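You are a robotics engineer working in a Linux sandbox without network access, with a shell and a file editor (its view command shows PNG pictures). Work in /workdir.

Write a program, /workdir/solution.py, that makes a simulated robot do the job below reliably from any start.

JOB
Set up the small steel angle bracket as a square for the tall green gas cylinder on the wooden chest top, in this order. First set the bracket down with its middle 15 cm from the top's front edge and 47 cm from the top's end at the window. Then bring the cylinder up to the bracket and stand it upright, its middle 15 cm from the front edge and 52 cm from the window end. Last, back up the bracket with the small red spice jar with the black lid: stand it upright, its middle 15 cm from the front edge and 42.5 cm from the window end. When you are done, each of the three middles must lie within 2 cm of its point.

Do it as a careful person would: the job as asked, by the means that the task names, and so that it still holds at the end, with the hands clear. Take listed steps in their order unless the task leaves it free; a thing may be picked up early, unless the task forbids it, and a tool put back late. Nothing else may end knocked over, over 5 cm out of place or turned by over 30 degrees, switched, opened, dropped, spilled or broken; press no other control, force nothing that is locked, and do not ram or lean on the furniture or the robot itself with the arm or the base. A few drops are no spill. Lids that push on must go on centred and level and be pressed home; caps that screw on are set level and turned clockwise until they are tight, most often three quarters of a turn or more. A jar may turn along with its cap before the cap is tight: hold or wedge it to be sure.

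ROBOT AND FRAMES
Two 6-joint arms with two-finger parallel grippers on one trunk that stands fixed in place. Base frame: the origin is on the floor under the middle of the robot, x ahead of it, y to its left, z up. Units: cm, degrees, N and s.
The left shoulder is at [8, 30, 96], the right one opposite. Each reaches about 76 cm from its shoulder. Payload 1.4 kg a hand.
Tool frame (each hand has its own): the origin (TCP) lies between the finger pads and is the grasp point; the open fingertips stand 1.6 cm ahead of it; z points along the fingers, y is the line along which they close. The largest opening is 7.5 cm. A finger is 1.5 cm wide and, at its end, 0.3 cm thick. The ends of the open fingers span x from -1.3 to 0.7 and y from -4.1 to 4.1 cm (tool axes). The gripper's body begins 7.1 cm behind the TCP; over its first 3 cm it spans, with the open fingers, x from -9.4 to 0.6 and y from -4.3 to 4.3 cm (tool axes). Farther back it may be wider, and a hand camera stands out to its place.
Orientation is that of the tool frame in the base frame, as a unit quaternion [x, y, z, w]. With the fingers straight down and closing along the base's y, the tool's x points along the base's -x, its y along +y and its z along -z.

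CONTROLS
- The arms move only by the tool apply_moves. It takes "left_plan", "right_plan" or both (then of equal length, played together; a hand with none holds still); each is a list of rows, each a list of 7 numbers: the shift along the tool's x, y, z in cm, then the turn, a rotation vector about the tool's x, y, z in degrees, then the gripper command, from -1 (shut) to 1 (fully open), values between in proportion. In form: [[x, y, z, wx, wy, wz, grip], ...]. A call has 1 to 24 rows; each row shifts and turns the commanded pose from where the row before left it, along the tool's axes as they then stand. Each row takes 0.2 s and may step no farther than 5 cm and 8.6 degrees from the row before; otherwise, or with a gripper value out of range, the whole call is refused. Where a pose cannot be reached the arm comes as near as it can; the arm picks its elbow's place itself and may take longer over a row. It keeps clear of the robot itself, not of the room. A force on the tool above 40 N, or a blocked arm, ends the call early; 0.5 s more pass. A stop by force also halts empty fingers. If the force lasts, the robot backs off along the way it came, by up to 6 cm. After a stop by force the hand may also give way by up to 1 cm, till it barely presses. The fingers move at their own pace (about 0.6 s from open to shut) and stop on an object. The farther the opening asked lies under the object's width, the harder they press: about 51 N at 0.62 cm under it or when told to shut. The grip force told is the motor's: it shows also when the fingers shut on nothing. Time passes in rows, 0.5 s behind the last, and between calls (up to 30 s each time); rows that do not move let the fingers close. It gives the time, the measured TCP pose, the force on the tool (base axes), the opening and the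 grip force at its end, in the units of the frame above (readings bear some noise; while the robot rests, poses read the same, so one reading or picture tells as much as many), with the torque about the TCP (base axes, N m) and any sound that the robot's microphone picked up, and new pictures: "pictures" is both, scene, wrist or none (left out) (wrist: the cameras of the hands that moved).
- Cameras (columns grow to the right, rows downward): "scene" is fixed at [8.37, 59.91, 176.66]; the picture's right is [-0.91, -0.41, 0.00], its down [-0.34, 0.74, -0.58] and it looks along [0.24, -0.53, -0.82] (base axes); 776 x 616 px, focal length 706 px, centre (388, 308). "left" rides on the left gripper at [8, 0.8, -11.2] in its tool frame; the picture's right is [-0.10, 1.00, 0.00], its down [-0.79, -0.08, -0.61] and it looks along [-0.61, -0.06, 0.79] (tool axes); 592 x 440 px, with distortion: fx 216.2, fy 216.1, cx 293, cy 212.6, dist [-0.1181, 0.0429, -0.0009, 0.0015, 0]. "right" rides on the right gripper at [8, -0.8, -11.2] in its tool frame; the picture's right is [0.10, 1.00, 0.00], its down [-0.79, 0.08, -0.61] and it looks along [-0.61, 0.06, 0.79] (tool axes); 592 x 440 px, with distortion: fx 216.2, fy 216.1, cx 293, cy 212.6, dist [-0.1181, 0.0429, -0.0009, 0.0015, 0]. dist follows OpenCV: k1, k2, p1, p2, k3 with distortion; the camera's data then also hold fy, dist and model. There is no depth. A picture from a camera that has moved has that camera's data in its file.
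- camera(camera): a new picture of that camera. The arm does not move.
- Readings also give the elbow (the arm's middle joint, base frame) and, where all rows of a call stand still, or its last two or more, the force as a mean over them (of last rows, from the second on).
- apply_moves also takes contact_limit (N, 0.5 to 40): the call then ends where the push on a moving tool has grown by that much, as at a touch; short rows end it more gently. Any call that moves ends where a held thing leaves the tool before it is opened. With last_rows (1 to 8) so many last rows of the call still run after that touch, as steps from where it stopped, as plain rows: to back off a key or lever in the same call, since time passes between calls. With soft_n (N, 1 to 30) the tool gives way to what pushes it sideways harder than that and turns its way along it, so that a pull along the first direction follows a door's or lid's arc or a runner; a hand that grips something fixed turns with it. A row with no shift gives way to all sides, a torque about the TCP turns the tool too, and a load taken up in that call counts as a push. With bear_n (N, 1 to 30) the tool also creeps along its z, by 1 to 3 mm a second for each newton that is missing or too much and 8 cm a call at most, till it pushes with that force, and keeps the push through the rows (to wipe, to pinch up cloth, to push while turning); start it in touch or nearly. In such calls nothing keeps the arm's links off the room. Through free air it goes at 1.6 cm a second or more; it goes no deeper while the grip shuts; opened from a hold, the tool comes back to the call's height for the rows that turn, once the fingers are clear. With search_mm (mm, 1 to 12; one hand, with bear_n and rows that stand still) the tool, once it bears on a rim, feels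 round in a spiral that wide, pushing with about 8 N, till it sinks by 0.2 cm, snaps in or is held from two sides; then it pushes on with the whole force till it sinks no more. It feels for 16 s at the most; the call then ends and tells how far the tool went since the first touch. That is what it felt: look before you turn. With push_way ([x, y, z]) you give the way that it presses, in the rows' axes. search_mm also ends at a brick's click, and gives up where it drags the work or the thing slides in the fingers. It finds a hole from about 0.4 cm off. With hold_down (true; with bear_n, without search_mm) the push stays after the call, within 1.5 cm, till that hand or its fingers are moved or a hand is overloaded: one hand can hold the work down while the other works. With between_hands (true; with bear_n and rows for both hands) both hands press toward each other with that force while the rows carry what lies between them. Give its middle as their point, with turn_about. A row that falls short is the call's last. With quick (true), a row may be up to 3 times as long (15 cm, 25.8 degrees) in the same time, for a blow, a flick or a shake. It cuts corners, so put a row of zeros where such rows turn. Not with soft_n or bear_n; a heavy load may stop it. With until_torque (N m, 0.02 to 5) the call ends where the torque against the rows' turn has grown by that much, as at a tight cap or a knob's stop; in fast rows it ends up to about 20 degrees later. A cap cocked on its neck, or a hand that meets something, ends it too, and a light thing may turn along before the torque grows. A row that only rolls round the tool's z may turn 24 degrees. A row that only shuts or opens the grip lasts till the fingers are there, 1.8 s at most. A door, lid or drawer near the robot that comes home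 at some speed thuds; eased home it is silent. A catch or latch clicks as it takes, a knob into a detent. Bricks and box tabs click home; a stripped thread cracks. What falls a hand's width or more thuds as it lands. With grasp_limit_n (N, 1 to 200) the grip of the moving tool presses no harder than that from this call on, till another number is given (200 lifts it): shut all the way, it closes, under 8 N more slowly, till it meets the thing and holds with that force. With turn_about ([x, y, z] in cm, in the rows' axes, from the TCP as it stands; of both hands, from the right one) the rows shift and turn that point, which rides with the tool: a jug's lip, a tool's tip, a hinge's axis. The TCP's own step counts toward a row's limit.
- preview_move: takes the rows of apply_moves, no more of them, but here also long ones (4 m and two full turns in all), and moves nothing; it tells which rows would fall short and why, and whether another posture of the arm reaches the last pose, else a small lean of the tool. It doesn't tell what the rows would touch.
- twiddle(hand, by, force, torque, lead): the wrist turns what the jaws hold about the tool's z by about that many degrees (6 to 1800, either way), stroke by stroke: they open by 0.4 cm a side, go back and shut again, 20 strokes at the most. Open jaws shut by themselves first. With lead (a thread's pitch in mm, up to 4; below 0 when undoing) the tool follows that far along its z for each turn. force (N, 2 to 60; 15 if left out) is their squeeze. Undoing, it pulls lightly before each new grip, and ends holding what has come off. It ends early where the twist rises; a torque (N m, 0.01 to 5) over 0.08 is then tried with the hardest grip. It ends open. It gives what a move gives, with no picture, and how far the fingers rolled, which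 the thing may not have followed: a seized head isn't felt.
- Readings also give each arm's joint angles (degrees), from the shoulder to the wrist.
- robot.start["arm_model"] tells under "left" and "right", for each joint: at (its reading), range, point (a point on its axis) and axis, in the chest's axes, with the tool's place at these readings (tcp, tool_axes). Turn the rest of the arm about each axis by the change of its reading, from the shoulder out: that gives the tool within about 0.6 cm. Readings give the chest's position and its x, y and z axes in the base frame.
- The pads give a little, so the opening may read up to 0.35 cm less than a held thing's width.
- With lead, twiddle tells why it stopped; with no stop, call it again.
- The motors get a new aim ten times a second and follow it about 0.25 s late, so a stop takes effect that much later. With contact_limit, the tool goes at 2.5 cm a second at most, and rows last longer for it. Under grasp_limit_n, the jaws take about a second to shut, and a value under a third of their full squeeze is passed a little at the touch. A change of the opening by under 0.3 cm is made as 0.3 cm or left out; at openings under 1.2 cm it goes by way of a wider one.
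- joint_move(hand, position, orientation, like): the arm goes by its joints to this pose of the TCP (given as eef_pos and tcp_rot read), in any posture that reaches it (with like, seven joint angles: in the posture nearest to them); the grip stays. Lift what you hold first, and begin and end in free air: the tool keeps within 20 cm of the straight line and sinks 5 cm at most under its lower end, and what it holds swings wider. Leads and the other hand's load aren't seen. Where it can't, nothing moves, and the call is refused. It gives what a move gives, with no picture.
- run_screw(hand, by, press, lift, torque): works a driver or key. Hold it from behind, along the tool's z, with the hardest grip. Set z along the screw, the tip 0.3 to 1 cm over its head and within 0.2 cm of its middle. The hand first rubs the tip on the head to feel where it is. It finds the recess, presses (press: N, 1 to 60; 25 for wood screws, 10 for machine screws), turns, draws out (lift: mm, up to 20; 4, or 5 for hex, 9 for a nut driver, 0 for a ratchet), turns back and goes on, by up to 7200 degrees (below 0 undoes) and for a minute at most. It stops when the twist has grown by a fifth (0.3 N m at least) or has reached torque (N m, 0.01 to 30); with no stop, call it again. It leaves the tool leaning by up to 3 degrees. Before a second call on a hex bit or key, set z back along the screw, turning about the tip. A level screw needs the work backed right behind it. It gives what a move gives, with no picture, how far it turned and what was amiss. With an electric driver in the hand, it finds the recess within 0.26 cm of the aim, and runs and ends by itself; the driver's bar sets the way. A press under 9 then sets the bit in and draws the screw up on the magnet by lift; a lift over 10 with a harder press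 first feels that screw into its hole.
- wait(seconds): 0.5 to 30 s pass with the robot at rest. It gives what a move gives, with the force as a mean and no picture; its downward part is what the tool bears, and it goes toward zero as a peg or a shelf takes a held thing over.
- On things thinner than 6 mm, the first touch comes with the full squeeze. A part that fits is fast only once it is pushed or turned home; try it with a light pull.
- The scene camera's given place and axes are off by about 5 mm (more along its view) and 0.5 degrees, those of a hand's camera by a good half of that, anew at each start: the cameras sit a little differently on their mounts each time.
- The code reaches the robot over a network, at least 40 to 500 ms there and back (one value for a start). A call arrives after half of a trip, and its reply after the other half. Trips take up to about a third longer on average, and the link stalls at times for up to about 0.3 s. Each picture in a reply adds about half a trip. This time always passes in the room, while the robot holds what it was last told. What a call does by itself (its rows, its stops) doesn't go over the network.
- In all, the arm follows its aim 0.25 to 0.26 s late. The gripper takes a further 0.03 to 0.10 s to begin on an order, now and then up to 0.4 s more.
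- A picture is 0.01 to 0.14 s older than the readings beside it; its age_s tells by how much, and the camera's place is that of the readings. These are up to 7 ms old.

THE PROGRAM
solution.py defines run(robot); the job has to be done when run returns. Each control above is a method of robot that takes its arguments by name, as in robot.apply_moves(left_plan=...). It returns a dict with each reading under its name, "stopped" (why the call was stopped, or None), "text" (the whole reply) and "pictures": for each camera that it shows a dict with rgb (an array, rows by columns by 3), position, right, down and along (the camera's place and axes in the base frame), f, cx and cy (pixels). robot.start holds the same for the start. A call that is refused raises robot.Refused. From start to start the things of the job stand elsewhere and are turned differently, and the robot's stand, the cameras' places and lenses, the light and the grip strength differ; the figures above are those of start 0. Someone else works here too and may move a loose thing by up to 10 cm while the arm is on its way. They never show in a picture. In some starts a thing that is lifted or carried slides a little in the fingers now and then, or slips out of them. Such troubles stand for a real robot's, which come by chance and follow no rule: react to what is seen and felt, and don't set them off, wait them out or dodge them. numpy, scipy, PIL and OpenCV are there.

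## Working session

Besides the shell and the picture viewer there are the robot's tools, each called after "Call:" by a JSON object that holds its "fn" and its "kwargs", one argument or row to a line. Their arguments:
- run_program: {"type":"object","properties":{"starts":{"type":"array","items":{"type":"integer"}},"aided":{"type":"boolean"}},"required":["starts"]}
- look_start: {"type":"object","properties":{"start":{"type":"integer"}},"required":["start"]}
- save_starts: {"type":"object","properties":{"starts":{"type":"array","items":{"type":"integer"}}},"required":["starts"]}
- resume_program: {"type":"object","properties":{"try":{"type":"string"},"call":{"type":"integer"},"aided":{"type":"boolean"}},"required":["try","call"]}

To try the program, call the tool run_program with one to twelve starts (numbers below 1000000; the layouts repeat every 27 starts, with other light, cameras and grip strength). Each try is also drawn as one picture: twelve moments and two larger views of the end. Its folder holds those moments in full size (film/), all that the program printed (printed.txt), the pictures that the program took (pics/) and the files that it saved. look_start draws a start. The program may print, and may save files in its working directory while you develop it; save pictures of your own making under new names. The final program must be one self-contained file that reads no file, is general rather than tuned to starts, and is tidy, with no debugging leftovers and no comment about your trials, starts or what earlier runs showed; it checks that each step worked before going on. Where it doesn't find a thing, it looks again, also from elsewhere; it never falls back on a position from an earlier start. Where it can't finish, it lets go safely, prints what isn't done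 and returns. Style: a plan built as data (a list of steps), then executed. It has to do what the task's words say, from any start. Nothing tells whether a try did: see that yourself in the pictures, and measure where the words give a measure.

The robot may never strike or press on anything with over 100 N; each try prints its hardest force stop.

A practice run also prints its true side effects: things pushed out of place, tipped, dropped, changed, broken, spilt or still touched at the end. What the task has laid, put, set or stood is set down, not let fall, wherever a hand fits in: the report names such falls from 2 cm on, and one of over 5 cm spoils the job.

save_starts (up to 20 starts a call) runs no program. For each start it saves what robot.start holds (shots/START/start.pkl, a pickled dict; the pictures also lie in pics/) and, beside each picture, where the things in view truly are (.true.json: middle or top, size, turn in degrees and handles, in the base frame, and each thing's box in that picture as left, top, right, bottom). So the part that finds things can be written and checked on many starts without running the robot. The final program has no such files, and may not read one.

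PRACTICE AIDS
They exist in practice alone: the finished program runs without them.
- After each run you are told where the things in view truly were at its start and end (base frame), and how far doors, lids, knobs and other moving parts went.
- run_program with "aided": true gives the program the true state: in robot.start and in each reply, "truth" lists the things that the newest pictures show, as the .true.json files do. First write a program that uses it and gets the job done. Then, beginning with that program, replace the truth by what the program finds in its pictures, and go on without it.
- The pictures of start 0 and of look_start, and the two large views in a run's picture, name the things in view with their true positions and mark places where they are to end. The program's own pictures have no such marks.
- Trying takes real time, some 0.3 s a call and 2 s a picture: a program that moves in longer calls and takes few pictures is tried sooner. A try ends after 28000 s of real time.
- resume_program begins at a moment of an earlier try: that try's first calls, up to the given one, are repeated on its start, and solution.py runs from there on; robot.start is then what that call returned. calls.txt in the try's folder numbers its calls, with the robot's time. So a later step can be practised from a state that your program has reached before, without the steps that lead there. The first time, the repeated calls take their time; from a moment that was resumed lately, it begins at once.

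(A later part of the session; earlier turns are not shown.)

```bash
cd /workdir; ls; ls runs/021_start2004; cat runs/021_start2004/trace.txt | head -200
```

```text
dev
pics
runs
shots
solution.py
start0
calls.txt
film
film.png
log.pkl
looks.pkl
pics
printed.txt
solution.py
trace.txt
#1 t1.4 move.follow l n4 p[25.95, 24.54, 97.53] F[2.2, -0.5, 0.2] w7.49 g0.0  
#2 t2.8 move.follow r n4 p[25.89, -24.5, 97.47] F[-0.2, -0.4, -3.0] w7.49 g0.0  
#3 t4.5 move.follow l n5 p[21.95, 32.1, 101.87] F[1.1, -0.6, 0.8] w7.49 g0.0  
#4 t6.1 move.follow r n5 p[21.88, -31.95, 102.05] F[0.7, 2.2, -0.5] w7.49 g0.1  
#5 t6.9 _run_code.prepare l n1 p[21.94, 32.1, 101.87] F[1.1, -0.8, 1.7] w7.49 g0.1  
#5 t6.9 _run_code.prepare r n1 p[21.87, -31.95, 102.05] F[0.9, 1.5, 1.8] w7.49 g0.0  
#6 t8.1 survey.look l n1 p[21.94, 32.1, 101.86] F[1.0, -1.2, 1.6] w7.49 g0.1  
#6 t8.1 survey.look r n1 p[21.87, -31.95, 102.04] F[0.6, 0.8, 1.2] w7.49 g0.1  
      lerr[0.77 -0.80 -0.17][-0.90 0.79 -0.00] rerr[0.68 -0.92 0.25][0.72 0.04 -1.47]
      cyli e[-0.10 0.07 0.00] @[49.4, 8.3, 98.2] jar e[-0.14 -0.05 0.05] @[45.2, -23.9, 92.2] brac e[-0.04 -0.04 0.00] y-2 @[43.6, -16.5, 90.0] knob e[-0.08 -0.13 0.00]
#7 t11.6 approach.set_opening r n4 p[21.82, -31.96, 101.99] F[0.7, 1.4, 0.1] w2.21 g0.0  
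#8 t14.4 move.follow r n10 p[37.8, -16.3, 97.9] F[-4.5, -4.8, -3.3] w2.21 g0.0  
#9 t15.2 approach.look r n1 p[37.87, -16.27, 97.9] F[-2.1, -2.4, -1.4] w2.21 g0.0  
      rerr[0.84 -0.98 0.09][0.54 -0.35 -1.38]
      cyli e[-0.10 0.07 0.00] @[49.4, 8.3, 98.2] jar e[-0.05 -0.05 0.05] @[45.2, -23.9, 92.2] brac e[0.08 -0.00 0.00] y-4 @[43.6, -16.5, 90.0]
#10 t17.0 move.follow r n4 p[40.19, -16.74, 94.8] F[0.4, 0.5, 2.1] w2.21 g0.0  
#11 t17.8 approach.look r n1 p[40.2, -16.74, 94.79] F[-0.5, 0.9, 1.6] w2.21 g0.0  
      rerr[0.81 -0.85 0.18][0.65 -0.43 -1.03]
      cyli e[-0.10 0.07 0.00] @[49.4, 8.3, 98.2] jar e[-0.04 -0.07 0.05] @[45.2, -23.9, 92.2] brac e[0.12 -0.05 0.00] y-5 @[43.6, -16.5, 90.0]
#12 t19.9 move.follow r n6 p[42.93, -17.91, 90.54] F[-0.2, 0.4, 1.1] w2.21 g0.1  
#13 t20.8 approach.look r n1 p[42.93, -17.95, 90.54] F[-1.2, 0.4, 0.8] w2.21 g0.0  
      rerr[0.87 -0.89 0.18][0.71 -0.48 -1.15]
      cyli e[-0.10 0.06 0.00] @[49.4, 8.3, 98.2] jar e[-0.08 -0.11 0.05] @[45.2, -23.9, 92.2] brac e[0.36 -0.11 0.00] y1 @[43.6, -16.5, 90.0]
#14 t22.7 grip.set_opening r n4 p[42.94, -17.94, 90.53] F[-0.8, 0.5, 2.1] w0.16 g58.6  
#15 t24.9 move.follow r n8 p[42.94, -17.92, 91.97] F[0.1, 0.1, -2.9] w0.16 g58.7  
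#16 t25.8 check_hold.look r n1 p[42.95, -17.93, 91.98] F[0.2, 1.3, -3.0] w0.16 g58.8  
      rerr[0.80 -0.92 0.10][0.59 -0.28 -1.10] hold[-0.13 1.40 0.96] lean0.2 under1.38
      cyli e[-0.12 0.05 0.00] @[49.4, 8.3, 98.2] jar e[-0.02 -0.09 0.05] @[45.2, -23.9, 92.2] brac* e[0.18 -0.05 -0.01] y-0 @[43.7, -16.7, 91.4]
#17 t31.1 move.follow r n22 p[47.66, -10.41, 92.22] F[-6.1, -5.2, -2.9] w0.16 g59.1  
#18 t31.9 check_hold.look r n1 p[47.67, -10.4, 92.26] F[-3.9, -2.8, -0.8] w0.16 g59.2  
      rerr[0.82 -1.11 0.01][0.52 -0.07 -1.53] hold[-0.13 1.40 0.96] lean0.4 under1.59
      cyli e[-0.10 0.07 0.00] @[49.4, 8.3, 98.2] jar e[-0.08 0.06 0.05] @[45.2, -23.9, 92.2] brac* e[0.28 0.05 -0.01] y-0 @[47.9, -9.1, 91.6]
#19 t34.6 move.follow r n8 p[47.42, -10.25, 90.59] F[-2.9, -1.9, 0.6] w0.16 g58.9  
#20 t35.5 check_hold.look r n1 p[47.41, -10.22, 90.61] F[1.8, 0.8, 2.7] w0.16 g59.8  
      rerr[0.84 -1.06 0.06][0.54 -0.16 -1.39] hold[-0.13 1.40 0.96] lean0.3 under-0.08
      cyli e[-0.10 0.07 0.00] @[49.4, 8.3, 98.2] jar e[-0.19 0.17 0.05] @[45.2, -23.9, 92.2] brac* e[0.20 0.11 -0.07] y0 @[47.7, -9.0, 90.0]
#21 t37.1 let_go.follow r n3 p[47.45, -10.26, 90.64] F[1.1, 0.6, -0.4] w0.16 g59.3  
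#22 t38.7 let_go.set_opening r n4 p[47.44, -10.23, 90.64] F[1.9, 0.8, 0.8] w1.86 g0.1  
#23 t41.3 move.follow r n10 p[42.18, -10.25, 97.71] F[0.4, -0.7, -3.0] w1.86 g0.0  
#24 t44.4 move.follow r n12 p[21.32, -31.4, 101.87] F[0.1, 2.1, -3.9] w1.86 g0.1  
#25 t45.2 survey.look l n1 p[21.86, 32.08, 101.8] F[0.4, -1.2, 0.3] w7.49 g0.1  
#25 t45.2 survey.look r n1 p[21.3, -31.38, 101.88] F[-0.4, 0.1, -2.6] w1.86 g0.0  
      lerr[0.83 -0.73 -0.16][-0.83 0.61 0.05] rerr[0.62 -0.91 0.22][0.72 0.09 -1.48]
      cyli e[-0.10 0.06 0.00] @[49.4, 8.3, 98.2] jar e[-0.15 -0.03 0.05] @[45.2, -23.9, 92.2] brac e[-0.01 0.02 0.00] y-2 @[47.7, -9.0, 90.0] knob e[-0.08 -0.13 0.00]
#26 t47.6 approach.set_opening l n4 p[21.86, 32.08, 101.8] F[0.0, -0.2, -0.4] w7.49 g0.1  
#27 t50.6 move.follow l n12 p[42.33, 11.25, 104.53] F[-3.2, 3.8, -3.1] w7.49 g0.0  
#28 t51.5 approach.look l n1 p[42.32, 11.25, 104.53] F[-2.2, 1.7, -1.1] w7.49 g0.1  
      lerr[0.58 -0.57 -0.39][0.43 1.05 -0.21]
      cyli e[-0.10 0.06 0.00] @[49.4, 8.3, 98.2] jar e[-0.18 -0.06 0.05] @[45.2, -23.9, 92.2] brac e[-0.02 -0.08 0.00] y-3 @[47.7, -9.0, 90.0]
#29 t53.4 move.follow l n5 p[46.07, 9.82, 102.75] F[-3.7, 0.4, -1.6] w7.49 g0.0  
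#30 t54.3 approach.look l n1 p[46.07, 9.83, 102.76] F[-4.3, 0.4, -1.2] w7.49 g0.1  
      lerr[0.52 -0.73 -0.38][0.44 0.99 -0.38]
      cyli e[-0.14 0.07 0.00] @[49.4, 8.3, 98.2] jar e[-0.26 -0.06 0.05] @[45.2, -23.9, 92.2] brac e[-0.04 -0.17 0.00] y-2 @[47.7, -9.0, 90.0]
#31 t56.3 move.follow l n5 p[50.24, 7.96, 100.79] F[-8.3, 1.9, -1.8] w7.49 g0.1  
#32 t57.1 approach.look l n1 p[50.38, 7.89, 100.97] F[-3.5, 1.1, -1.5] w7.49 g0.1  
      lerr[0.52 -0.67 -0.42][0.50 1.00 -0.36]
      cyli e[-0.13 0.18 0.00] @[49.4, 8.3, 98.2] jar e[-0.18 -0.04 0.05] @[45.2, -23.9, 92.2] brac e[0.00 -0.18 0.00] y-1 @[47.7, -9.0, 90.0]
#33 t58.3 move.follow l n1 p[50.15, 8.0, 100.62] F[3.5, -2.8, 2.0] w7.49 g0.1  
#34 t59.1 approach.look l n1 p[50.15, 8.0, 100.61] F[3.0, -2.5, 0.3] w7.49 g0.1  
      lerr[0.56 -0.59 -0.42][0.56 0.96 -0.14]
      cyli e[-0.13 0.25 0.00] @[49.4, 8.3, 98.2] jar e[-0.12 0.00 0.05] @[45.2, -23.9, 92.2] brac e[0.04 -0.16 0.00] y-1 @[47.7, -9.0, 90.0]
#35 t61.1 grip.set_opening l n4 p[50.05, 8.02, 100.53] F[1.4, -0.5, 0.1] w5.66 g59.4  
#36 t63.3 move.follow l n8 p[50.06, 8.08, 101.75] F[-0.5, 1.1, -10.2] w5.66 g59.1  
#37 t64.2 check_hold.look l n1 p[50.07, 8.09, 101.76] F[0.4, -0.1, -10.0] w5.66 g59.2  
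      lerr[0.39 -0.62 -0.67][0.67 1.57 -0.36] hold[1.93 -0.00 0.59] lean0.3 under0.94
      cyli* e[-0.27 0.27 -0.05] @[49.3, 8.4, 99.2] jar e[-0.17 -0.03 0.05] @[45.2, -23.9, 92.2] brac e[-0.03 -0.23 0.00] y-2 @[47.7, -9.0, 90.0]
#38 t67.8 move.follow l n13 p[49.49, 1.86, 102.74] F[-5.1, 3.5, -8.3] w5.66 g59.0  
#39 t68.6 check_hold.look l n1 p[49.49, 1.86, 102.75] F[-4.0, 3.4, -8.6] w5.66 g59.0  
      lerr[0.55 -0.49 -0.68][0.97 1.25 -0.03] hold[1.93 -0.00 0.59] lean0.7 under1.83
      cyli* e[-0.23 0.17 -0.14] @[48.9, 2.4, 100.2] jar e[-0.15 0.06 0.05] @[45.2, -23.9, 92.2] brac e[0.04 -0.10 0.00] y-1 @[47.7, -9.0, 90.0]
#40 t72.4 move.follow l n13 p[48.76, -4.68, 102.46] F[-7.7, 8.3, -9.7] w5.66 g59.4  
#41 t73.2 check_hold.look l n1 p[48.76, -4.68, 102.49] F[-4.7, 4.3, -8.7] w5.66 g59.1  
      lerr[0.59 -0.33 -0.74][1.29 1.37 0.24] hold[1.93 -0.00 0.59] lean0.4 under1.55
      cyli* e[-0.22 0.26 -0.03] @[48.2, -4.0, 99.8] jar e[-0.13 0.07 0.05] @[45.2, -23.9, 92.2] brac e[-0.02 0.19 0.00] y-1 @[47.7, -9.0, 90.0]
#42 t75.8 move.follow l n8 p[48.85, -4.45, 100.64] F[2.6, -2.3, 4.0] w5.66 g59.3  
#43 t76.7 check_hold.look l n1 p[48.85, -4.45, 100.64] F[3.0, -1.8, 3.9] w5.66 g59.4  
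      lerr[0.61 -0.50 -0.51][0.92 0.87 -0.11] hold[1.93 -0.00 0.59] lean0.4 under-0.12
      cyli* e[-0.11 0.30 -0.10] @[48.2, -4.0, 98.2] jar e[-0.11 0.21 0.05] @[45.2, -23.9, 92.2] brac e[0.13 0.35 0.00] y-6 @[47.7, -9.0, 90.0]
#44 t78.2 let_go.follow l n3 p[48.82, -4.47, 100.68] F[-0.7, 0.0, 0.9] w5.66 g59.2  
#45 t80.2 let_go.set_opening l n4 p[48.77, -4.52, 100.67] F[0.1, 0.4, 0.1] w7.26 g0.0  
#46 t82.9 move.follow l n10 p[42.85, 0.61, 104.87] F[2.2, -2.8, 1.3] w7.26 g0.2  
#47 t86.8 move.follow l n16 p[21.27, 32.68, 102.07] F[-0.4, 0.6, -2.6] w7.26 g0.0  
#48 t87.6 survey.look l n1 p[21.26, 32.72, 102.08] F[0.1, -0.7, -2.5] w7.26 g0.0  
#48 t87.6 survey.look r n1 p[21.33, -31.41, 102.05] F[0.6, 0.3, -0.9] w1.86 g0.0  
      lerr[0.64 -0.94 0.01][-0.97 0.86 0.16] rerr[0.65 -0.95 0.22][0.72 0.08 -1.57]
      cyli e[-0.06 0.05 0.00] @[48.2, -4.0, 98.2] jar e[-0.16 -0.02 0.05] @[45.2, -23.9, 92.2] brac e[-0.04 0.07 0.00] y-7 @[47.7, -9.0, 90.0] knob e[-0.08 -0.18 0.00]
#49 t90.8 approach.set_opening r n4 p[21.29, -31.37, 102.17] F[-0.3, 0.3, -0.1] w7.04 g0.0  
#50 t93.0 move.follow r n8 p[38.14, -24.39, 99.27] F[-1.2, -1.4, 1.8] w7.04 g0.1  
#51 t93.8 approach.look r n1 p[38.14, -24.4, 99.26] F[-0.9, -1.1, 0.6] w7.04 g0.0  
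      rerr[0.71 -1.01 0.09][1.03 0.22 -1.15]
      cyli e[-0.11 0.02 0.00] @[48.2, -4.0, 98.2] jar e[-0.13 0.01 0.05] @[45.2, -23.9, 92.2] brac e[0.02 0.17 0.00] y-0 @[47.7, -9.0, 90.0]
#52 t95.8 move.follow r n5 p[42.02, -24.14, 97.87] F[-3.5, 0.8, 0.1] w7.04 g0.0  
#53 t96.6 approach.look r n1 p[41.96, -24.16, 97.64] F[-2.2, -0.2, 0.9] w7.04 g0.0  
      rerr[0.75 -0.91 0.09][1.13 0.12 -0.82]
      cyli e[-0.11 0.02 0.00] @[48.2, -4.0, 98.2] jar e[-0.52 -1.63 1.55] TILT90 @[44.6, -27.9, 90.7] brac e[0.04 0.17 0.00] y0 @[47.7, -9.0, 90.0]
#54 t99.7 move.follow r n10 p[34.68, -25.06, 102.87] F[-1.2, -2.4, -3.3] w7.04 g0.0  
#55 t101.5 move.follow r n6 p[20.9, -31.18, 101.73] F[0.6, -0.3, -0.4] w7.04 g0.0  
#56 t102.4 survey.look l n1 p[21.3, 32.72, 102.15] F[0.8, -0.6, -0.9] w7.26 g0.0  
#56 t102.4 survey.look r n1 p[20.9, -31.2, 101.73] F[-0.2, 0.4, -3.8] w7.04 g0.0  
      lerr[0.65 -0.95 0.03][-0.94 0.83 0.17] rerr[0.65 -0.96 0.21][0.67 0.04 -1.46]
      cyli e[-0.10 -0.01 0.00] @[48.2, -4.0, 98.2] jar? e[-0.52 -1.63 1.55] TILT90 @[44.6, -27.9, 90.7] brac e[0.05 0.02 0.00] y-11 @[47.7, -9.0, 90.0] knob e[-0.11 -0.23 0.00]
#57 t105.4 move.follow r n9 p[35.06, -16.18, 103.16] F[-2.5, -3.2, -3.8] w7.04 g0.2  
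#58 t106.2 survey.look r n1 p[35.06, -16.18, 103.16] F[-1.6, -2.2, -1.7] w7.04 g0.0  
      rerr[0.70 -1.01 0.10][0.75 0.32 -1.29]
      cyli e[-0.10 0.01 0.00] @[48.2, -4.0, 98.2] jar e[-0.55 -1.68 1.55] TILT90 @[44.6, -27.9, 90.7] brac e[0.06 0.13 0.00] y0 @[47.7, -9.0, 90.0]
#59 t109.0 move.follow r n9 p[21.28, -31.24, 101.76] F[1.1, 1.1, 2.0] w7.04 g0.1  
#60 t111.5 approach.set_opening r n4 p[21.28, -31.24, 101.75] F[0.7, 1.1, 0.3] w7.04 g0.1  
#61 t113.6 move.follow r n7 p[37.13, -29.08, 99.18] F[-1.6, -2.0, 1.2] w7.04 g0.0  
#62 t114.4 approach.look r n1 p[37.13, -29.08, 99.17] F[-0.2, -0.6, 1.3] w7.04 g0.1  
      rerr[0.73 -1.01 0.11][1.19 0.04 -1.22]
      cyli e[-0.10 0.01 0.00] @[48.2, -4.0, 98.2] jar e[-0.58 -1.64 1.55] TILT90 @[44.6, -27.9, 90.7] brac e[0.05 0.14 0.00] y-0 @[47.7, -9.0, 90.0]
#63 t116.2 move.follow r n4 p[40.11, -29.35, 96.6] F[-0.8, 0.9, 1.4] w7.04 g0.0  
#64 t117.0 approach.look r n1 p[40.11, -29.35, 96.59] F[-1.0, 0.4, 0.9] w7.04 g0.0  
      rerr[0.75 -0.92 0.08][1.24 0.05 -0.90]
      cyli e[-0.11 0.01 0.00] @[48.2, -4.0, 98.2] jar e[-0.58 -1.64 1.55] TILT90 @[44.6, -27.9, 90.7] brac e[0.04 0.14 0.00] y0 @[47.7, -9.0, 90.0]
#65 t119.0 move.follow r n5 p[44.42, -29.67, 94.1] F[-3.7, 1.5, 0.7] w7.04 g0.1  
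#66 t119.9 approach.look r n1 p[44.42, -29.68, 94.1] F[-3.3, 1.1, 1.1] w7.04 g0.1  
      rerr[0.81 -0.89 0.11][1.27 -0.13 -0.82]
      cyli e[-0.11 0.00 0.00] @[48.2, -4.0, 98.2] jar e[-0.78 -1.54 1.55] TILT90 @[44.8, -28.0, 90.7] brac e[0.06 0.16 0.00] y-3 @[47.7, -9.0, 90.0]
#67 t121.1 move.follow r n1 p[44.39, -29.56, 94.07] F[1.4, -1.4, 3.5] w7.04 g0.0  
#68 t121.9 approach.look r n1 p[44.39, -29.6, 94.06] F[-0.2, -0.1, 3.9] w7.04 g0.2  
      rerr[0.85 -0.93 0.16][1.29 -0.21 -1.00]
      cyli e[-0.11 0.00 0.00] @[48.2, -4.0, 98.2] jar e[-0.78 -1.54 1.55] TILT90 @[44.8, -28.0, 90.7] brac e[0.10 0.21 0.00] y-4 @[47.7, -9.0, 90.0]
#69 t123.2 move.follow r n1 p[44.38, -29.54, 93.98] F[1.2, 1.9, 3.8] w7.04 g0.2  
#70 t124.0 approach.look r n1 p[44.38, -29.54, 93.98] F[1.4, 0.4, 3.2] w7.04 g0.2  
      rerr[0.85 -0.89 0.18][1.37 -0.20 -0.91]
      cyli e[-0.11 0.00 0.00] @[48.2, -4.0, 98.2] jar e[-0.72 -1.59 1.55] TILT91 @[44.8, -27.9, 90.7] brac e[0.10 0.21 0.00] y-4 @[47.7, -9.0, 90.0]
#71 t126.2 grip.set_opening r n4 p[44.72, -29.54, 94.25] F[-0.8, 0.3, 2.7] w0.0 g45.5  
#72 t127.4 let_go.follow r n3 p[44.81, -29.53, 94.32] F[-0.8, 0.3, -1.1] w0.0 g44.8  
#73 t129.2 let_go.set_opening r n4 p[44.76, -29.55, 94.27] F[-1.7, 0.4, -0.3] w6.02 g0.2  
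#74 t131.9 move.follow r n10 p[37.69, -29.57, 99.6] F[-0.9, 0.6, -2.7] w6.02 g0.0  
#75 t134.0 move.follow r n7 p[21.22, -31.38, 101.89] F[0.9, 2.3, -2.6] w6.02 g0.2  
#76 t134.8 survey.look l n1 p[21.32, 32.72, 102.24] F[0.9, -0.2, -0.3] w7.26 g0.1  
#76 t134.8 survey.look r n1 p[21.22, -31.38, 101.89] F[1.0, 2.2, -2.8] w6.02 g0.1  
      lerr[0.66 -0.97 0.06][-0.95 0.75 0.19] rerr[0.67 -0.97 0.20][0.72 -0.01 -1.40]
      cyli e[-0.10 -0.02 0.00] @[48.2, -4.0, 98.2] jar? e[-1.12 0.61 1.55] TILT90 @[45.2, -30.1, 90.7] brac e[0.11 -0.03 0.00] y-13 @[47.7, -9.0, 90.0] knob e[-0.11 -0.23 0.00]
#77 t137.9 move.follow r n9 p[35.02, -15.85, 103.32] F[-2.0, -3.8, -3.3] w6.02 g0.1  
#78 t138.7 survey.look r n1 p[35.02, -15.85, 103.32] F[-1.8, -3.0, -2.6] w6.02 g0.1  
      rerr[0.69 -1.04 0.13][0.80 0.26 -1.29]
      cyli e[-0.11 0.00 0.00] @[48.2, -4.0, 98.2] jar? e[-1.12 0.61 1.55] TILT90 @[45.2, -30.1, 90.7] brac e[0.06 0.12 0.00] y-2 @[47.7, -9.0, 90.0]
#79 t141.6 move.follow r n9 p[21.34, -31.06, 101.72] F[1.3, 1.1, 1.5] w6.02 g0.0  
#80 t144.9 move.follow l n13 p[35.22, 5.93, 103.48] F[-2.8, 5.2, -4.3] w7.26 g0.1  
#81 t145.7 survey.look l n1 p[35.22, 5.93, 103.48] F[-1.2, 3.4, -2.1] w7.26 g0.1  
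      lerr[0.66 -0.61 -0.25][0.82 0.80 0.01]
      cyli e[-0.11 0.00 0.00] @[48.2, -4.0, 98.2] jar? e[-1.12 0.61 1.55] TILT90 @[45.2, -30.1, 90.7] brac e[0.04 0.09 0.00] y-7 @[47.7, -9.0, 90.0]
#82 t149.4 move.follow l n13 p[21.22, 32.83, 102.06] F[-0.7, -2.4, -4.5] w7.26 g0.1  
#83 t151.3 move.follow r n6 p[35.33, -33.89, 103.19] F[-4.5, 0.1, -3.2] w6.02 g0.0  
#84 t152.1 survey.look r n1 p[35.33, -33.88, 103.2] F[-2.9, 0.3, -2.0] w6.02 g0.1  
      rerr[0.70 -0.98 0.12][1.22 0.08 -1.21]
      cyli e[-0.11 0.00 0.00] @[48.2, -4.0, 98.2] jar? e[-1.12 0.61 1.55] TILT90 @[45.2, -30.1, 90.7] brac e[0.04 0.10 0.00] y-3 @[47.7, -9.0, 90.0]
#85 t154.5 move.follow r n6 p[21.27, -31.13, 101.74] F[0.3, -1.6, 1.6] w6.02 g0.1  
#86 t156.6 move.follow l n7 p[35.4, 23.79, 103.73] F[-2.9, 2.8, -4.9] w7.26 g0.0  
#87 t157.4 survey.look l n1 p[35.4, 23.78, 103.73] F[-2.2, 1.8, -1.6] w7.26 g0.1  
      lerr[0.56 -0.79 -0.14][-0.11 0.92 0.01]
      cyli e[-0.11 0.00 0.00] @[48.2, -4.0, 98.2] jar? e[-1.12 0.61 1.55] TILT90 @[45.2, -30.1, 90.7] brac e[0.05 0.04 0.00] y-6 @[47.7, -9.0, 90.0]
#88 t159.9 move.follow l n7 p[21.43, 32.98, 102.08] F[2.1, -1.8, -2.4] w7.26 g0.0  
#89 t160.7 survey.look l n1 p[21.43, 32.99, 102.08] F[1.2, -1.4, -1.8] w7.26 g0.1  
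#89 t160.7 survey.look r n1 p[21.25, -31.12, 101.72] F[1.0, -1.6, 1.8] w6.02 g0.1  
      lerr[0.64 -0.98 0.03][-0.92 0.79 0.08] rerr[0.69 -0.98 0.22][0.77 -0.06 -1.63]
      cyli e[-0.11 0.00 0.00] @[48.2, -4.0, 98.2] jar? e[-1.12 0.61 1.55] TILT90 @[45.2, -30.1, 90.7] brac e[0.10 -0.09 0.00] y-9 @[47.7, -9.0, 90.0] knob e[-0.10 -0.23 0.00]
#90 t163.9 move.follow r n9 p[35.06, -15.86, 103.24] F[1.0, -0.1, 1.1] w6.02 g0.0  
#91 t164.8 survey.look r n1 p[35.09, -15.83, 103.27] F[-0.6, -1.2, -1.1] w6.02 g0.1  
      rerr[0.67 -1.01 0.11][0.75 0.30 -1.13]
      cyli e[-0.11 0.00 0.00] @[48.2, -4.0, 98.2] jar? e[-1.12 0.61 1.55] TILT90 @[45.2, -30.1, 90.7] brac e[0.04 0.09 0.00] y-1 @[47.7, -9.0, 90.0]
#92 t167.7 move.follow r n9 p[21.33, -31.08, 101.76] F[1.3, 1.8, 0.1] w6.02 g0.0  
#93 t171.0 move.follow l n13 p[35.43, 5.64, 103.79] F[-2.5, 4.5, -3.7] w7.26 g0.0  
#94 t171.8 survey.look l n1 p[35.42, 5.63, 103.79] F[-2.3, 3.3, -2.8] w7.26 g0.1  
      lerr[0.69 -0.61 -0.25][0.83 0.74 -0.01]
      cyli e[-0.11 0.00 0.00] @[48.2, -4.0, 98.2] jar? e[-1.12 0.61 1.55] TILT90 @[45.2, -30.1, 90.7] brac e[0.07 0.05 0.00] y-6 @[47.7, -9.0, 90.0]
#95 t175.6 move.follow l n13 p[21.42, 32.82, 101.98] F[-1.0, -0.2, -4.2] w7.26 g0.1  
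#96 t177.4 move.follow r n6 p[35.2, -34.12, 103.32] F[-4.1, 1.6, -3.9] w6.02 g0.1  
#97 t178.3 survey.look r n1 p[35.2, -34.09, 103.32] F[-2.0, -0.3, -1.0] w6.02 g0.1  
      rerr[0.70 -1.00 0.15][1.22 0.02 -1.31]
      cyli e[-0.11 0.00 0.00] @[48.2, -4.0, 98.2] jar? e[-1.12 0.61 1.55] TILT90 @[45.2, -30.1, 90.7] brac e[0.02 0.11 0.00] y-2 @[47.7, -9.0, 90.0]
#98 t180.7 move.follow r n6 p[21.15, -31.27, 101.85] F[0.6, -1.7, 1.2] w6.02 g0.0  
#99 t182.8 move.follow l n7 p[35.51, 23.53, 103.64] F[-2.5, 2.3, -3.4] w7.26 g0.1  
#100 t183.6 survey.look l n1 p[35.51, 23.52, 103.64] F[-2.4, 1.9, -2.7] w7.26 g0.1  
      lerr[0.57 -0.76 -0.14][-0.08 0.91 0.08]
      cyli e[-0.06 0.02 0.00] @[48.2, -4.0, 98.2] jar? e[-1.12 0.61 1.55] TILT90 @[45.2, -30.1, 90.7] brac e[0.10 0.07 0.00] y-7 @[47.7, -9.0, 90.0]
#101 t186.1 move.follow l n7 p[21.37, 32.99, 101.97] F[1.9, -2.3, -0.7] w7.26 g0.0  
#102 t186.9 survey.look l n1 p[21.37, 33.01, 101.98] F[0.1, -2.1, -1.8] w7.26 g0.1  
#102 t186.9 survey.look r n1 p[21.14, -31.27, 101.83] F[1.2, -0.7, 0.4] w6.02 g0.2  
      lerr[0.65 -0.99 0.03][-0.96 0.75 0.07] rerr[0.65 -0.98 0.19][0.75 0.07 -1.53]
      cyli e[-0.10 0.01 0.00] @[48.2, -4.0, 98.2] jar? e[-1.12 0.61 1.55] TILT90 @[45.2, -30.1, 90.7] brac e[0.10 -0.05 0.00] y-11 @[47.7, -9.0, 90.0] knob e[-0.10 -0.25 0.00]
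#103 t190.0 move.follow r n9 p[35.09, -15.51, 103.28] F[-1.6, -1.8, -0.7] w6.02 g0.1  
#104 t190.8 survey.look r n1 p[35.09, -15.5, 103.3] F[-1.4, -2.0, -1.8] w6.02 g0.1  
      rerr[0.69 -1.01 0.09][0.76 0.31 -1.19]
      cyli e[-0.10 0.01 0.00] @[48.2, -4.0, 98.2] jar? e[-1.12 0.61 1.55] TILT90 @[45.2, -30.1, 90.7] brac e[0.06 0.14 0.00] y-2 @[47.7, -9.0, 90.0]
#105 t193.7 move.follow r n9 p[21.38, -31.02, 101.81] F[1.3, 1.8, 0.3] w6.02 g0.0  
#106 t197.0 move.follow l n13 p[35.48, 5.76, 103.78] F[-3.1, 3.9, -3.1] w7.26 g0.0  
#107 t197.8 survey.look l n1 p[35.47, 5.74, 103.79] F[-1.3, 2.8, -2.2] w7.26 g0.1  
      lerr[0.68 -0.62 -0.28][0.82 0.78 -0.02]
      cyli e[-0.10 0.01 0.00] @[48.2, -4.0, 98.2] jar? e[-1.12 0.61 1.55] TILT90 @[45.2, -30.1, 90.7] brac e[0.07 0.08 0.00] y-5 @[47.7, -9.0, 90.0]
#108 t201.6 move.follow l n13 p[21.31, 32.89, 102.04] F[0.1, -2.7, -5.0] w7.26 g0.0  
#109 t203.4 move.follow r n6 p[35.49, -33.73, 103.5] F[-1.6, 0.3, 0.1] w6.02 g0.0  
#110 t204.3 survey.look r n1 p[35.49, -33.73, 103.5] F[-1.5, 0.2, -1.3] w6.02 g0.1  
      rerr[0.71 -0.95 0.15][1.20 -0.01 -1.04]
      cyli e[-0.10 -0.00 0.00] @[48.2, -4.0, 98.2] jar? e[-1.12 0.61 1.55] TILT90 @[45.2, -30.1, 90.7] brac e[0.02 0.09 0.00] y-2 @[47.7, -9.0, 90.0]
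#111 t206.6 move.follow r n6 p[21.2, -31.25, 101.82] F[1.4, 0.3, -0.3] w6.02 g0.0  
#112 t208.7 move.follow l n7 p[35.35, 23.58, 103.63] F[-3.6, 2.4, -4.0] w7.26 g0.1  
```

```bash
cd /workdir/dev; wc -l src/*; cat src/5_plan.py src/6_work.py
```

```text
  201 src/1_shapes.py
  157 src/2_arm.py
  215 src/3_view.py
  235 src/4_sight.py
  170 src/5_plan.py
  289 src/6_work.py
 1267 total
# ---------------------------------------------------------------- planning

@dataclass(frozen=True)
class Handling:
    """How a thing is taken."""
    spot: tuple       # the point of the thing that comes between the pads
    pad: tuple        # where that point lies in the tool frame
    tilts: tuple      # leans of the fingers, the best first
    grips: tuple      # (heading from the thing's x or None for any, width, opening), the best first


HANDLING = {
    CYLINDER: Handling((0, 0, 2.3), (-0.4, 0, -0.4), (60, 70, 50), ((None, 5.7, 7.5),)),
    JAR: Handling((0, 0, 1.7), (-0.3, 0, 0.0), (50, 60, 40, 30), ((None, 4.4, 7.0), (None, 4.4, 6.0))),
    BRACKET: Handling((-1.4, 0, 0.5), (-0.25, 0, 0.6), (35, 25, 45, 15),
                      ((90, 0.2, 2.2), (-90, 0.2, 2.2), (0, 2.0, 3.8), (180, 2.0, 3.8))),
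}
SWINGS = (0, -15, 15, -30, 30, -45, 45, -60, 60)
STAND_OFF = 9.0
CARRY_HEIGHT = 1.5
RELEASE_PLAY = 1.6
FREE_DETOURS = box((0, -6, -12), (0, -8, 8), (0, 6, 12))
LEVEL_DETOURS = box((0, -3, 3, -6, 6, 10), (0, -4, 4), (0,))


def backed(pose, distance):
    return pose @ frame((0, 0, -distance))


def raised(pose, height):
    return nudged(pose, height * UP)


@dataclass(frozen=True)
class Grasp:
    """A way to take a thing: the hand, where the thing is to sit in it, and the opening."""
    side: str
    hold: np.ndarray
    width: float
    opening: float

    def tool(self, thing_pose):
        return thing_pose @ inverse(self.hold)

    def fits(self, opening):
        """Whether shut fingers with this opening hold the thing."""
        return abs(opening - self.width) < min(0.6, 0.6 * self.width)


class Planner:
    """Finds grasps and ways that the arms can reach and that touch nothing."""

    def __init__(self, sight):
        self.sight = sight
        self.tried = []   # the tool poses of the grasps chosen so far

    def gaps(self, points, ignored):
        """How far the points keep from the top, the wall behind it and each thing."""
        front = self.sight.top.corner[0]
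        beside = np.maximum(front - points[:, 0], 0)
        over = points[:, 2] - TOP_Z
        return [np.where(beside > 0, np.hypot(beside, np.maximum(over, 0)), over).min(),
                front + TOP_DEPTH - points[:, 0].max(),
                *(gap(points, *other) for other in self.sight.others(ignored).items())]

    def room(self, arm, poses, opening, ignored=None, hold=None, seed=None):
        """The gaps at each tool pose, or None where the arm cannot follow.

        With a hold, the ignored thing rides in the hand and has to stay over the top.
        """
        hand, joints, rows = np.concatenate(hand_pieces(opening)), seed, []
        for pose in poses:
            joints = arm.solve(pose, joints)
            if joints is None or arm.slack(joints) < 4:
                return None
            row = self.gaps(np.concatenate([placed(pose, hand), *arm.links(joints)]), ignored)
            if hold is not None:
                cargo = np.concatenate(body(ignored, pose @ hold))
                row += [cargo[:, 0].min() - self.sight.top.corner[0], *self.gaps(cargo, ignored)[1:]]
            rows.append(row)
        return np.array(rows)

    def route(self, arm, start, end, opening, cargo=None, hold=None, margin=1.5):
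        """Waypoints to the end that keep the margin, or as much of it as both ends leave."""
        ends = self.room(arm, [start, end], opening, cargo, hold, arm.joints)
        if ends is None:
            ends = self.room(arm, [end], opening, cargo, hold, arm.joints)
        if ends is None:
            return None
        least = np.minimum(margin, ends.min(0) - 0.2)
        middle = nudged(start, *(part / 2 for part in difference(start, end)))
        shifts = sorted(LEVEL_DETOURS if cargo else FREE_DETOURS, key=np.linalg.norm)[1:]
        ways = [[end]] + [[nudged(pose, shift) for pose in vias] + [end]
                          for shift in shifts for vias in ([middle], [end], [start], [start, end])]
        for way in ways:
            room = self.room(arm, through(start, way, 1.5, 8), opening, cargo, hold, arm.joints)
            if room is not None and (room >= least).all():
                return way
        return None

    def offers(self, shape):
        """All ways to take a thing where it stands, each with how awkward it is."""
        handling, pose, rated = HANDLING[shape], self.sight.poses[shape], []
        for side, arm in self.sight.arms.items():
            reach = pose[:3, 3] - arm.points[0]
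            for rank, (turn, width, opening) in enumerate(handling.grips):
                swings = SWINGS if turn is None else [wrapped(bearing(pose[:3, 0]) + turn - bearing(reach))]
                for swing, (tilt_rank, tilt) in itertools.product(swings, enumerate(handling.tilts)):
                    tool = tool_pose(placed(pose, np.array(handling.spot)), bearing(reach) + swing, tilt)
                    hold = frame(handling.pad) @ inverse(tool) @ pose
                    cost = abs(swing) / 20 + tilt_rank + rank / 4 + abs(reach[1]) / 5
                    if abs(swing) < 80:
                        rated.append((cost, Grasp(side, hold, width, opening)))
        return rated

    def entry(self, arm, shape, tool, opening):
        """The least gap to the other things as the hand comes to a pose or leaves it."""
        poses = [backed(tool, distance) for distance in np.linspace(0, STAND_OFF, 5)]
        room = self.room(arm, poses, opening, shape)
        return -np.inf if room is None else room[:, 1:].min()

    def rest_pose(self, shape, spot, yaw):
        """A thing standing at the spot, or a little beside it where a neighbour is very near."""
        def room(pose):
            points = np.concatenate(body(shape, pose))
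            return min([0.9, *(gap(points, *other) for other in self.sight.others(shape).items())])

        shifts = sorted(box((0,), np.arange(-0.8, 0.81, 0.1), (0,)), key=np.linalg.norm)
        best = max((nudged(standing(shape, spot, yaw), shift) for shift in shifts), key=room)
        return best if room(best) > 0.2 else None

    def landing(self, shape, grasp, spot):
        """The pose in which a thing that is held like this can be set down at the spot, or None."""
        arm = self.sight.arms[grasp.side]
        natural = bearing(spot - arm.points[0, :2]) if shape.round else 0
        closing, opening = grasp.tool(standing(shape, spot))[:3, 1], grasp.width + RELEASE_PLAY
        for margin, swing in itertools.product((0.8, 0.2), SWINGS):
            pose = self.rest_pose(shape, spot, natural + swing + 90 - bearing(closing))
            if pose is not None and self.entry(arm, shape, grasp.tool(pose), opening) > margin:
                return pose
        return None

    def carry_route(self, shape, grasp, start, end):
        """The tool's waypoints that take a thing low over the top from one pose to another."""
        start, end = (raised(grasp.tool(pose), CARRY_HEIGHT) for pose in (start, end))
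        return self.route(self.sight.arms[grasp.side], start, end, grasp.width, shape, grasp.hold)

    def grasp(self, shape, spot):
        """The best Grasp with which the thing can be taken and brought to the spot, or None."""
        pose, rated = self.sight.poses[shape], []
        for cost, grasp in self.offers(shape):
            tool = grasp.tool(pose)
            room = self.entry(self.sight.arms[grasp.side], shape, tool, grasp.opening)
            repeats = sum(np.all(np.less(apart(tool, tried), (2, 8))) for tried in self.tried)
            if room > 0.15:
                rated.append((cost + 4 * max(0, 1.2 - room) + 2 * repeats, grasp))
        for _, grasp in sorted(rated, key=lambda offer: offer[0])[:12]:
            end = self.landing(shape, grasp, spot)
            if end is not None and self.carry_route(shape, grasp, pose, end):
                self.tried.append(grasp.tool(pose))
                return grasp
        return None

    def spots_aside(self, shape, goals):
        """Spots near a thing that are well clear of the goals and the other things."""
        here = self.sight.poses[shape][:2, 3]
        taken = [*goals, *(pose[:2, 3] for pose in self.sight.others(shape).values())]
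        spots = [self.sight.top.point(x, y) for x in (8, 12, 16, 20) for y in range(15, 90, 3)]
        spots = [spot for spot in spots if np.linalg.norm(taken - spot, axis=1).min() > 9]
        return sorted(spots, key=lambda spot: np.linalg.norm(spot - here))[:5]
# ---------------------------------------------------------------- the work

@dataclass(frozen=True)
class Step:
    """Stand a thing with its middle so far from the top's front edge and its window end."""
    shape: Shape
    from_front: float
    from_window: float


PLAN = [
    Step(BRACKET, from_front=15, from_window=47),
    Step(CYLINDER, from_front=15, from_window=52),
    Step(JAR, from_front=15, from_window=42.5),
]
TOLERANCE = 1.4   # of the 2 cm allowed, the rest is left for the error of measuring
MOST_MOVES = 16

OUTWARD = {"left": 1, "right": -1}
LOOKOUTS = (("right", 40, 15), ("left", 62, -15), ("right", 22, 0), ("left", 80, 0))
# The stages of an approach: the distance to keep, and how near to it is near enough to grip.
APPROACH = ((5.0, 0), (0, 0), (0, 0.35), (0, 0.45), (0, 0.6), (0, 0.75))
FREE_PACE, NEAR_PACE, HELD_PACE = 2.5, 1.0, 0.5   # cm a row


def rest_pose(side, spread=32):
    """Where a hand waits, clear of the top and out of the scene camera's way."""
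    return tool_pose((22, OUTWARD[side] * spread, 102), -OUTWARD[side] * 10, 28)


class Worker:
    """Moves the hands, looks, and checks each move."""

    def __init__(self, robot):
        self.robot = robot
        self.arms = {side: Arm(side, robot.start) for side in OUTWARD}
        self.sight = Sight(self.arms)
        self.planner = Planner(self.sight)
        self.engaged = None     # the Grasp whose fingers are at a thing
        self.blind_spots = []   # the poses at which a thing went out of sight as a hand came near
        self.resting = set()

    # ------------------------------------------------------------ single moves

    def send(self, plans, **options):
        try:
            reply = self.robot.apply_moves(**{f"{arm.side}_plan": rows for arm, rows in plans.items()},
                                           **options)
        except self.robot.Refused as refusal:
            raise Trouble(f"a move was refused: {refusal}") from refusal
        for arm in self.arms.values():
            arm.read(reply)
        if reply["stopped"]:
            for arm in plans:
                arm.reset_command()
        return reply

    def hold_still(self, arms, rows=1, **options):
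        return self.send({arm: [[0.0] * 6 + [arm.grip]] * rows for arm in arms}, **options)

    def set_opening(self, arm, opening):
        arm.grip = float(np.clip(2 * opening / FULL_OPENING - 1, -1, 1))
        self.hold_still([arm], rows=4)

    def follow(self, arm, commands):
        """Sends joint commands as rows of tool steps."""
        self.resting.discard(arm)
        for first in range(0, len(commands), 24):
            part = commands[first:first + 24]
            poses = [arm.chain(joints)[0] for joints in [arm.command, *part]]
            steps = [inverse(before) @ after for before, after in zip(poses, poses[1:])]
            rows = [[*step[:3, 3].tolist(), *turn_of(step).tolist(), arm.grip] for step in steps]
            stopped = self.send({arm: rows})["stopped"]
            if stopped:
                raise Trouble(f"the {arm.side} hand was stopped: {stopped}")
            arm.command = part[-1]

    def move(self, arm, waypoints, pace, load=0.0):
        """Takes the tool through true poses in straight lines; it bears the load at the end."""
        self.follow(arm, arm.commands(through(arm.pose, waypoints, pace, 2 * pace), load))

    def travel(self, arm, pose):
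        """Takes an empty hand to a pose, around whatever is in the way."""
        way = self.planner.route(arm, arm.pose, pose, arm.opening)
        if way is None:
            raise Trouble(f"the {arm.side} hand has no free way")
        self.move(arm, way, FREE_PACE)

    def rest(self, *arms):
        for arm in arms:
            if arm not in self.resting:
                self.travel(arm, rest_pose(arm.side))
                self.resting.add(arm)

    # ------------------------------------------------------------ looking

    def look(self, *arms):
        pictures = self.hold_still(arms, pictures="both")["pictures"]
        overview = len(self.resting) == len(self.arms)
        self.sight.look(pictures, (CYLINDER, JAR, BRACKET, KNOB) if overview else (CYLINDER, JAR, BRACKET))

    def prepare(self):
        """Draws the hands back, finds the top and fits the cameras."""
        for arm in self.arms.values():
            if arm.pose[2, 3] < TOP_Z + 9:
                self.move(arm, [nudged(arm.pose, (-4, 0, 9), (0, -8, 0))], FREE_PACE)
        for spread in (32, 42, 24):
            for arm in self.arms.values():
                self.move(arm, [rest_pose(arm.side, spread)], FREE_PACE)
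            pictures = self.hold_still(self.arms.values(), pictures="both")["pictures"]
            if self.sight.find_top(pictures["scene"]):
                break
        else:
            raise Trouble("the chest top is not in sight")
        for side in self.arms:
            self.sight.fit_mount(side, pictures[side])
        self.resting.update(self.arms.values())

    def survey(self, shapes):
        """Looks for the things from the rest poses, and from nearer while one is missing."""
        self.rest(*self.arms.values())
        self.look(*self.arms.values())
        missing = set(shapes) - self.sight.seen
        for side, from_window, heading in LOOKOUTS:
            arm = self.arms[side]
            lookout = tool_pose((*self.sight.top.point(2, from_window), TOP_Z + 15), heading, 45)
            if missing and self.planner.entry(arm, None, lookout, arm.opening) > 2:
                self.travel(arm, lookout)
                self.look(arm)
                missing -= self.sight.seen
                self.rest(arm)
        if missing:
            raise Trouble("not in sight: " + ", ".join(shape.name for shape in missing))

    # ------------------------------------------------------------ handling

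    def approach(self, arm, shape, grasp):
        """Closes in on a thing by stages, with a look before each.

        A thing may go out of sight only once a look from afar has shown that it is merely hidden.
        """
        aim = self.sight.poses[shape]
        merely_hidden = any(apart(aim, pose)[0] < 1 for pose in self.blind_spots)
        self.set_opening(arm, grasp.opening)
        self.travel(arm, backed(grasp.tool(aim), STAND_OFF))
        for distance, near_enough in APPROACH:
            self.look(arm)
            if shape not in self.sight.seen and not merely_hidden:
                self.blind_spots.append(aim)
                raise Trouble(f"the {shape.name} is out of sight")
            shift, turn = apart(aim, self.sight.poses[shape])
            if shift > 1.2 or turn > 25:
                raise Trouble(f"the {shape.name} is not where it was")
            tool = backed(grasp.tool(self.sight.poses[shape]), distance)
            if apart(arm.pose, tool)[0] < near_enough:
                return
            self.engaged = grasp
            self.move(arm, [tool], NEAR_PACE)
        raise Trouble(f"the {arm.side} hand does not settle at the {shape.name}")

    def grip(self, arm, shape, grasp):
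        offset = (inverse(arm.pose) @ self.sight.poses[shape] - grasp.hold)[:3, 3]
        self.set_opening(arm, 0)
        if not grasp.fits(arm.opening):
            raise Trouble(f"the fingers missed the {shape.name}")
        arm.held, arm.hold = shape, nudged(grasp.hold, offset * (1, 0, 1))

    def check_hold(self, arm, grasp):
        """Looks at the held thing; gives the grasp as it is now."""
        self.look(arm)
        if not grasp.fits(arm.opening):
            raise Trouble(f"the {arm.held.name} has left the fingers")
        return replace(grasp, hold=arm.hold)

    def carry(self, arm, shape, grasp, spot):
        """Lifts the held thing a little and brings it over the spot; gives its pose there."""
        self.move(arm, [raised(arm.pose, CARRY_HEIGHT)], HELD_PACE, shape.weight)
        for _ in range(14):
            now = self.check_hold(arm, grasp)
            here, end = self.sight.poses[shape], self.planner.landing(shape, now, spot)
            if end is None:
                raise Trouble(f"there is no room for the {shape.name}")
            if np.linalg.norm((here - end)[:2, 3]) < 0.5 and apart(here, end)[1] < 5:
                return end
            way = self.planner.carry_route(shape, now, below(shape, here), end)
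            if way is None:
                raise Trouble(f"there is no free way for the {shape.name}")
            lifted = raised(now.tool(below(shape, here)), CARRY_HEIGHT)
            low = underside(shape, here) < CARRY_HEIGHT / 2
            self.move(arm, [lifted if low else between(lifted, way[0], 9, 40)[0]], HELD_PACE, shape.weight)
        raise Trouble(f"the {shape.name} does not settle over its spot")

    def set_down(self, arm, grasp, end):
        """Lowers the held thing until it is seen on the top or the top stops it."""
        for _ in range(4):
            height = arm.reading[2, 3]
            self.move(arm, [raised(end @ inverse(arm.hold), -0.2)], HELD_PACE)
            self.check_hold(arm, grasp)
            if underside(arm.held, self.sight.poses[arm.held]) < 0.3 or arm.reading[2, 3] > height - 0.2:
                break
        self.part_with(arm)

    def part_with(self, arm):
        """From now on the held thing counts as standing under the hand."""
        self.sight.poses[arm.held], arm.held = below(arm.held, arm.pose @ arm.hold), None

    def let_go(self):
        """Opens the fingers that are at a thing, with the thing on the top, and draws them out."""
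        grasp = self.engaged
        if grasp is None:
            return
        arm = self.arms[grasp.side]
        if arm.held and grasp.fits(arm.opening):
            self.set_down(arm, grasp, below(arm.held, arm.pose @ arm.hold))
        elif arm.held:
            self.part_with(arm)
        if arm.grip == -1:
            self.follow(arm, arm.relax())
            self.set_opening(arm, max(arm.opening, grasp.width) + RELEASE_PLAY)
        self.engaged = None
        self.move(arm, [backed(arm.pose, STAND_OFF)], NEAR_PACE)

    def bring(self, shape, spot, grasp):
        arm = self.arms[grasp.side]
        self.approach(arm, shape, grasp)
        self.grip(arm, shape, grasp)
        self.set_down(arm, grasp, self.carry(arm, shape, grasp, spot))

    # ------------------------------------------------------------ the plan

    def goal(self, step):
        return self.sight.top.point(step.from_front, step.from_window)

    def miss(self, step):
        """How far a step's thing was last seen from its point."""
        return np.linalg.norm(self.sight.poses[step.shape][:2, 3] - self.goal(step))

    def advance(self, plan, step):
        """Does a step, or else clears away a later thing that forestalls or blocks it.

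        Tells whether it was the step itself.
        """
        later = plan[plan.index(step) + 1:]
        early = [other.shape for other in reversed(later) if self.miss(other) < 2 * TOLERANCE]
        moves = [] if early else [(step.shape, self.goal(step))]
        ends = np.array([self.goal(step), self.sight.poses[step.shape][:2, 3]])

        def nearness(shape):
            return np.linalg.norm(ends - self.sight.poses[shape][:2, 3], axis=1).min()

        for shape in early or sorted((other.shape for other in later), key=nearness):
            moves += [(shape, spot) for spot in self.planner.spots_aside(shape, map(self.goal, plan))]
        for shape, spot in moves:
            grasp = self.planner.grasp(shape, spot)
            if grasp:
                self.bring(shape, spot, grasp)
                return shape is step.shape
        raise Trouble(f"the {step.shape.name} cannot be brought to its point")

    def execute(self, plan):
        """Works through the plan, checking all that is done after each move; gives the open steps."""
        self.prepare()
        done, undone = [], plan
        for count in range(MOST_MOVES + 3):
            try:
                self.let_go()
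                self.survey([step.shape for step in plan])
                done = list(itertools.takewhile(lambda step: self.miss(step) <= TOLERANCE, done))
                undone = plan[len(done):]
                if not undone or count >= MOST_MOVES:
                    break
                if self.advance(plan, undone[0]):
                    done.append(undone[0])
            except (Trouble, ValueError) as trouble:
                print(f"Trying again: {trouble}.")
        return undone


def run(robot):
    try:
        undone = Worker(robot).execute(PLAN)
    except (Trouble, ValueError) as trouble:
        print(f"Stopping: {trouble}.")
        undone = PLAN
    for step in undone:
        print(f"Not done: the {step.shape.name} at {step.from_front} cm from the front edge "
              f"and {step.from_window} cm from the window end.")
    if not undone:
        print("Done: the bracket, the cylinder and the jar stand at their points.")
```

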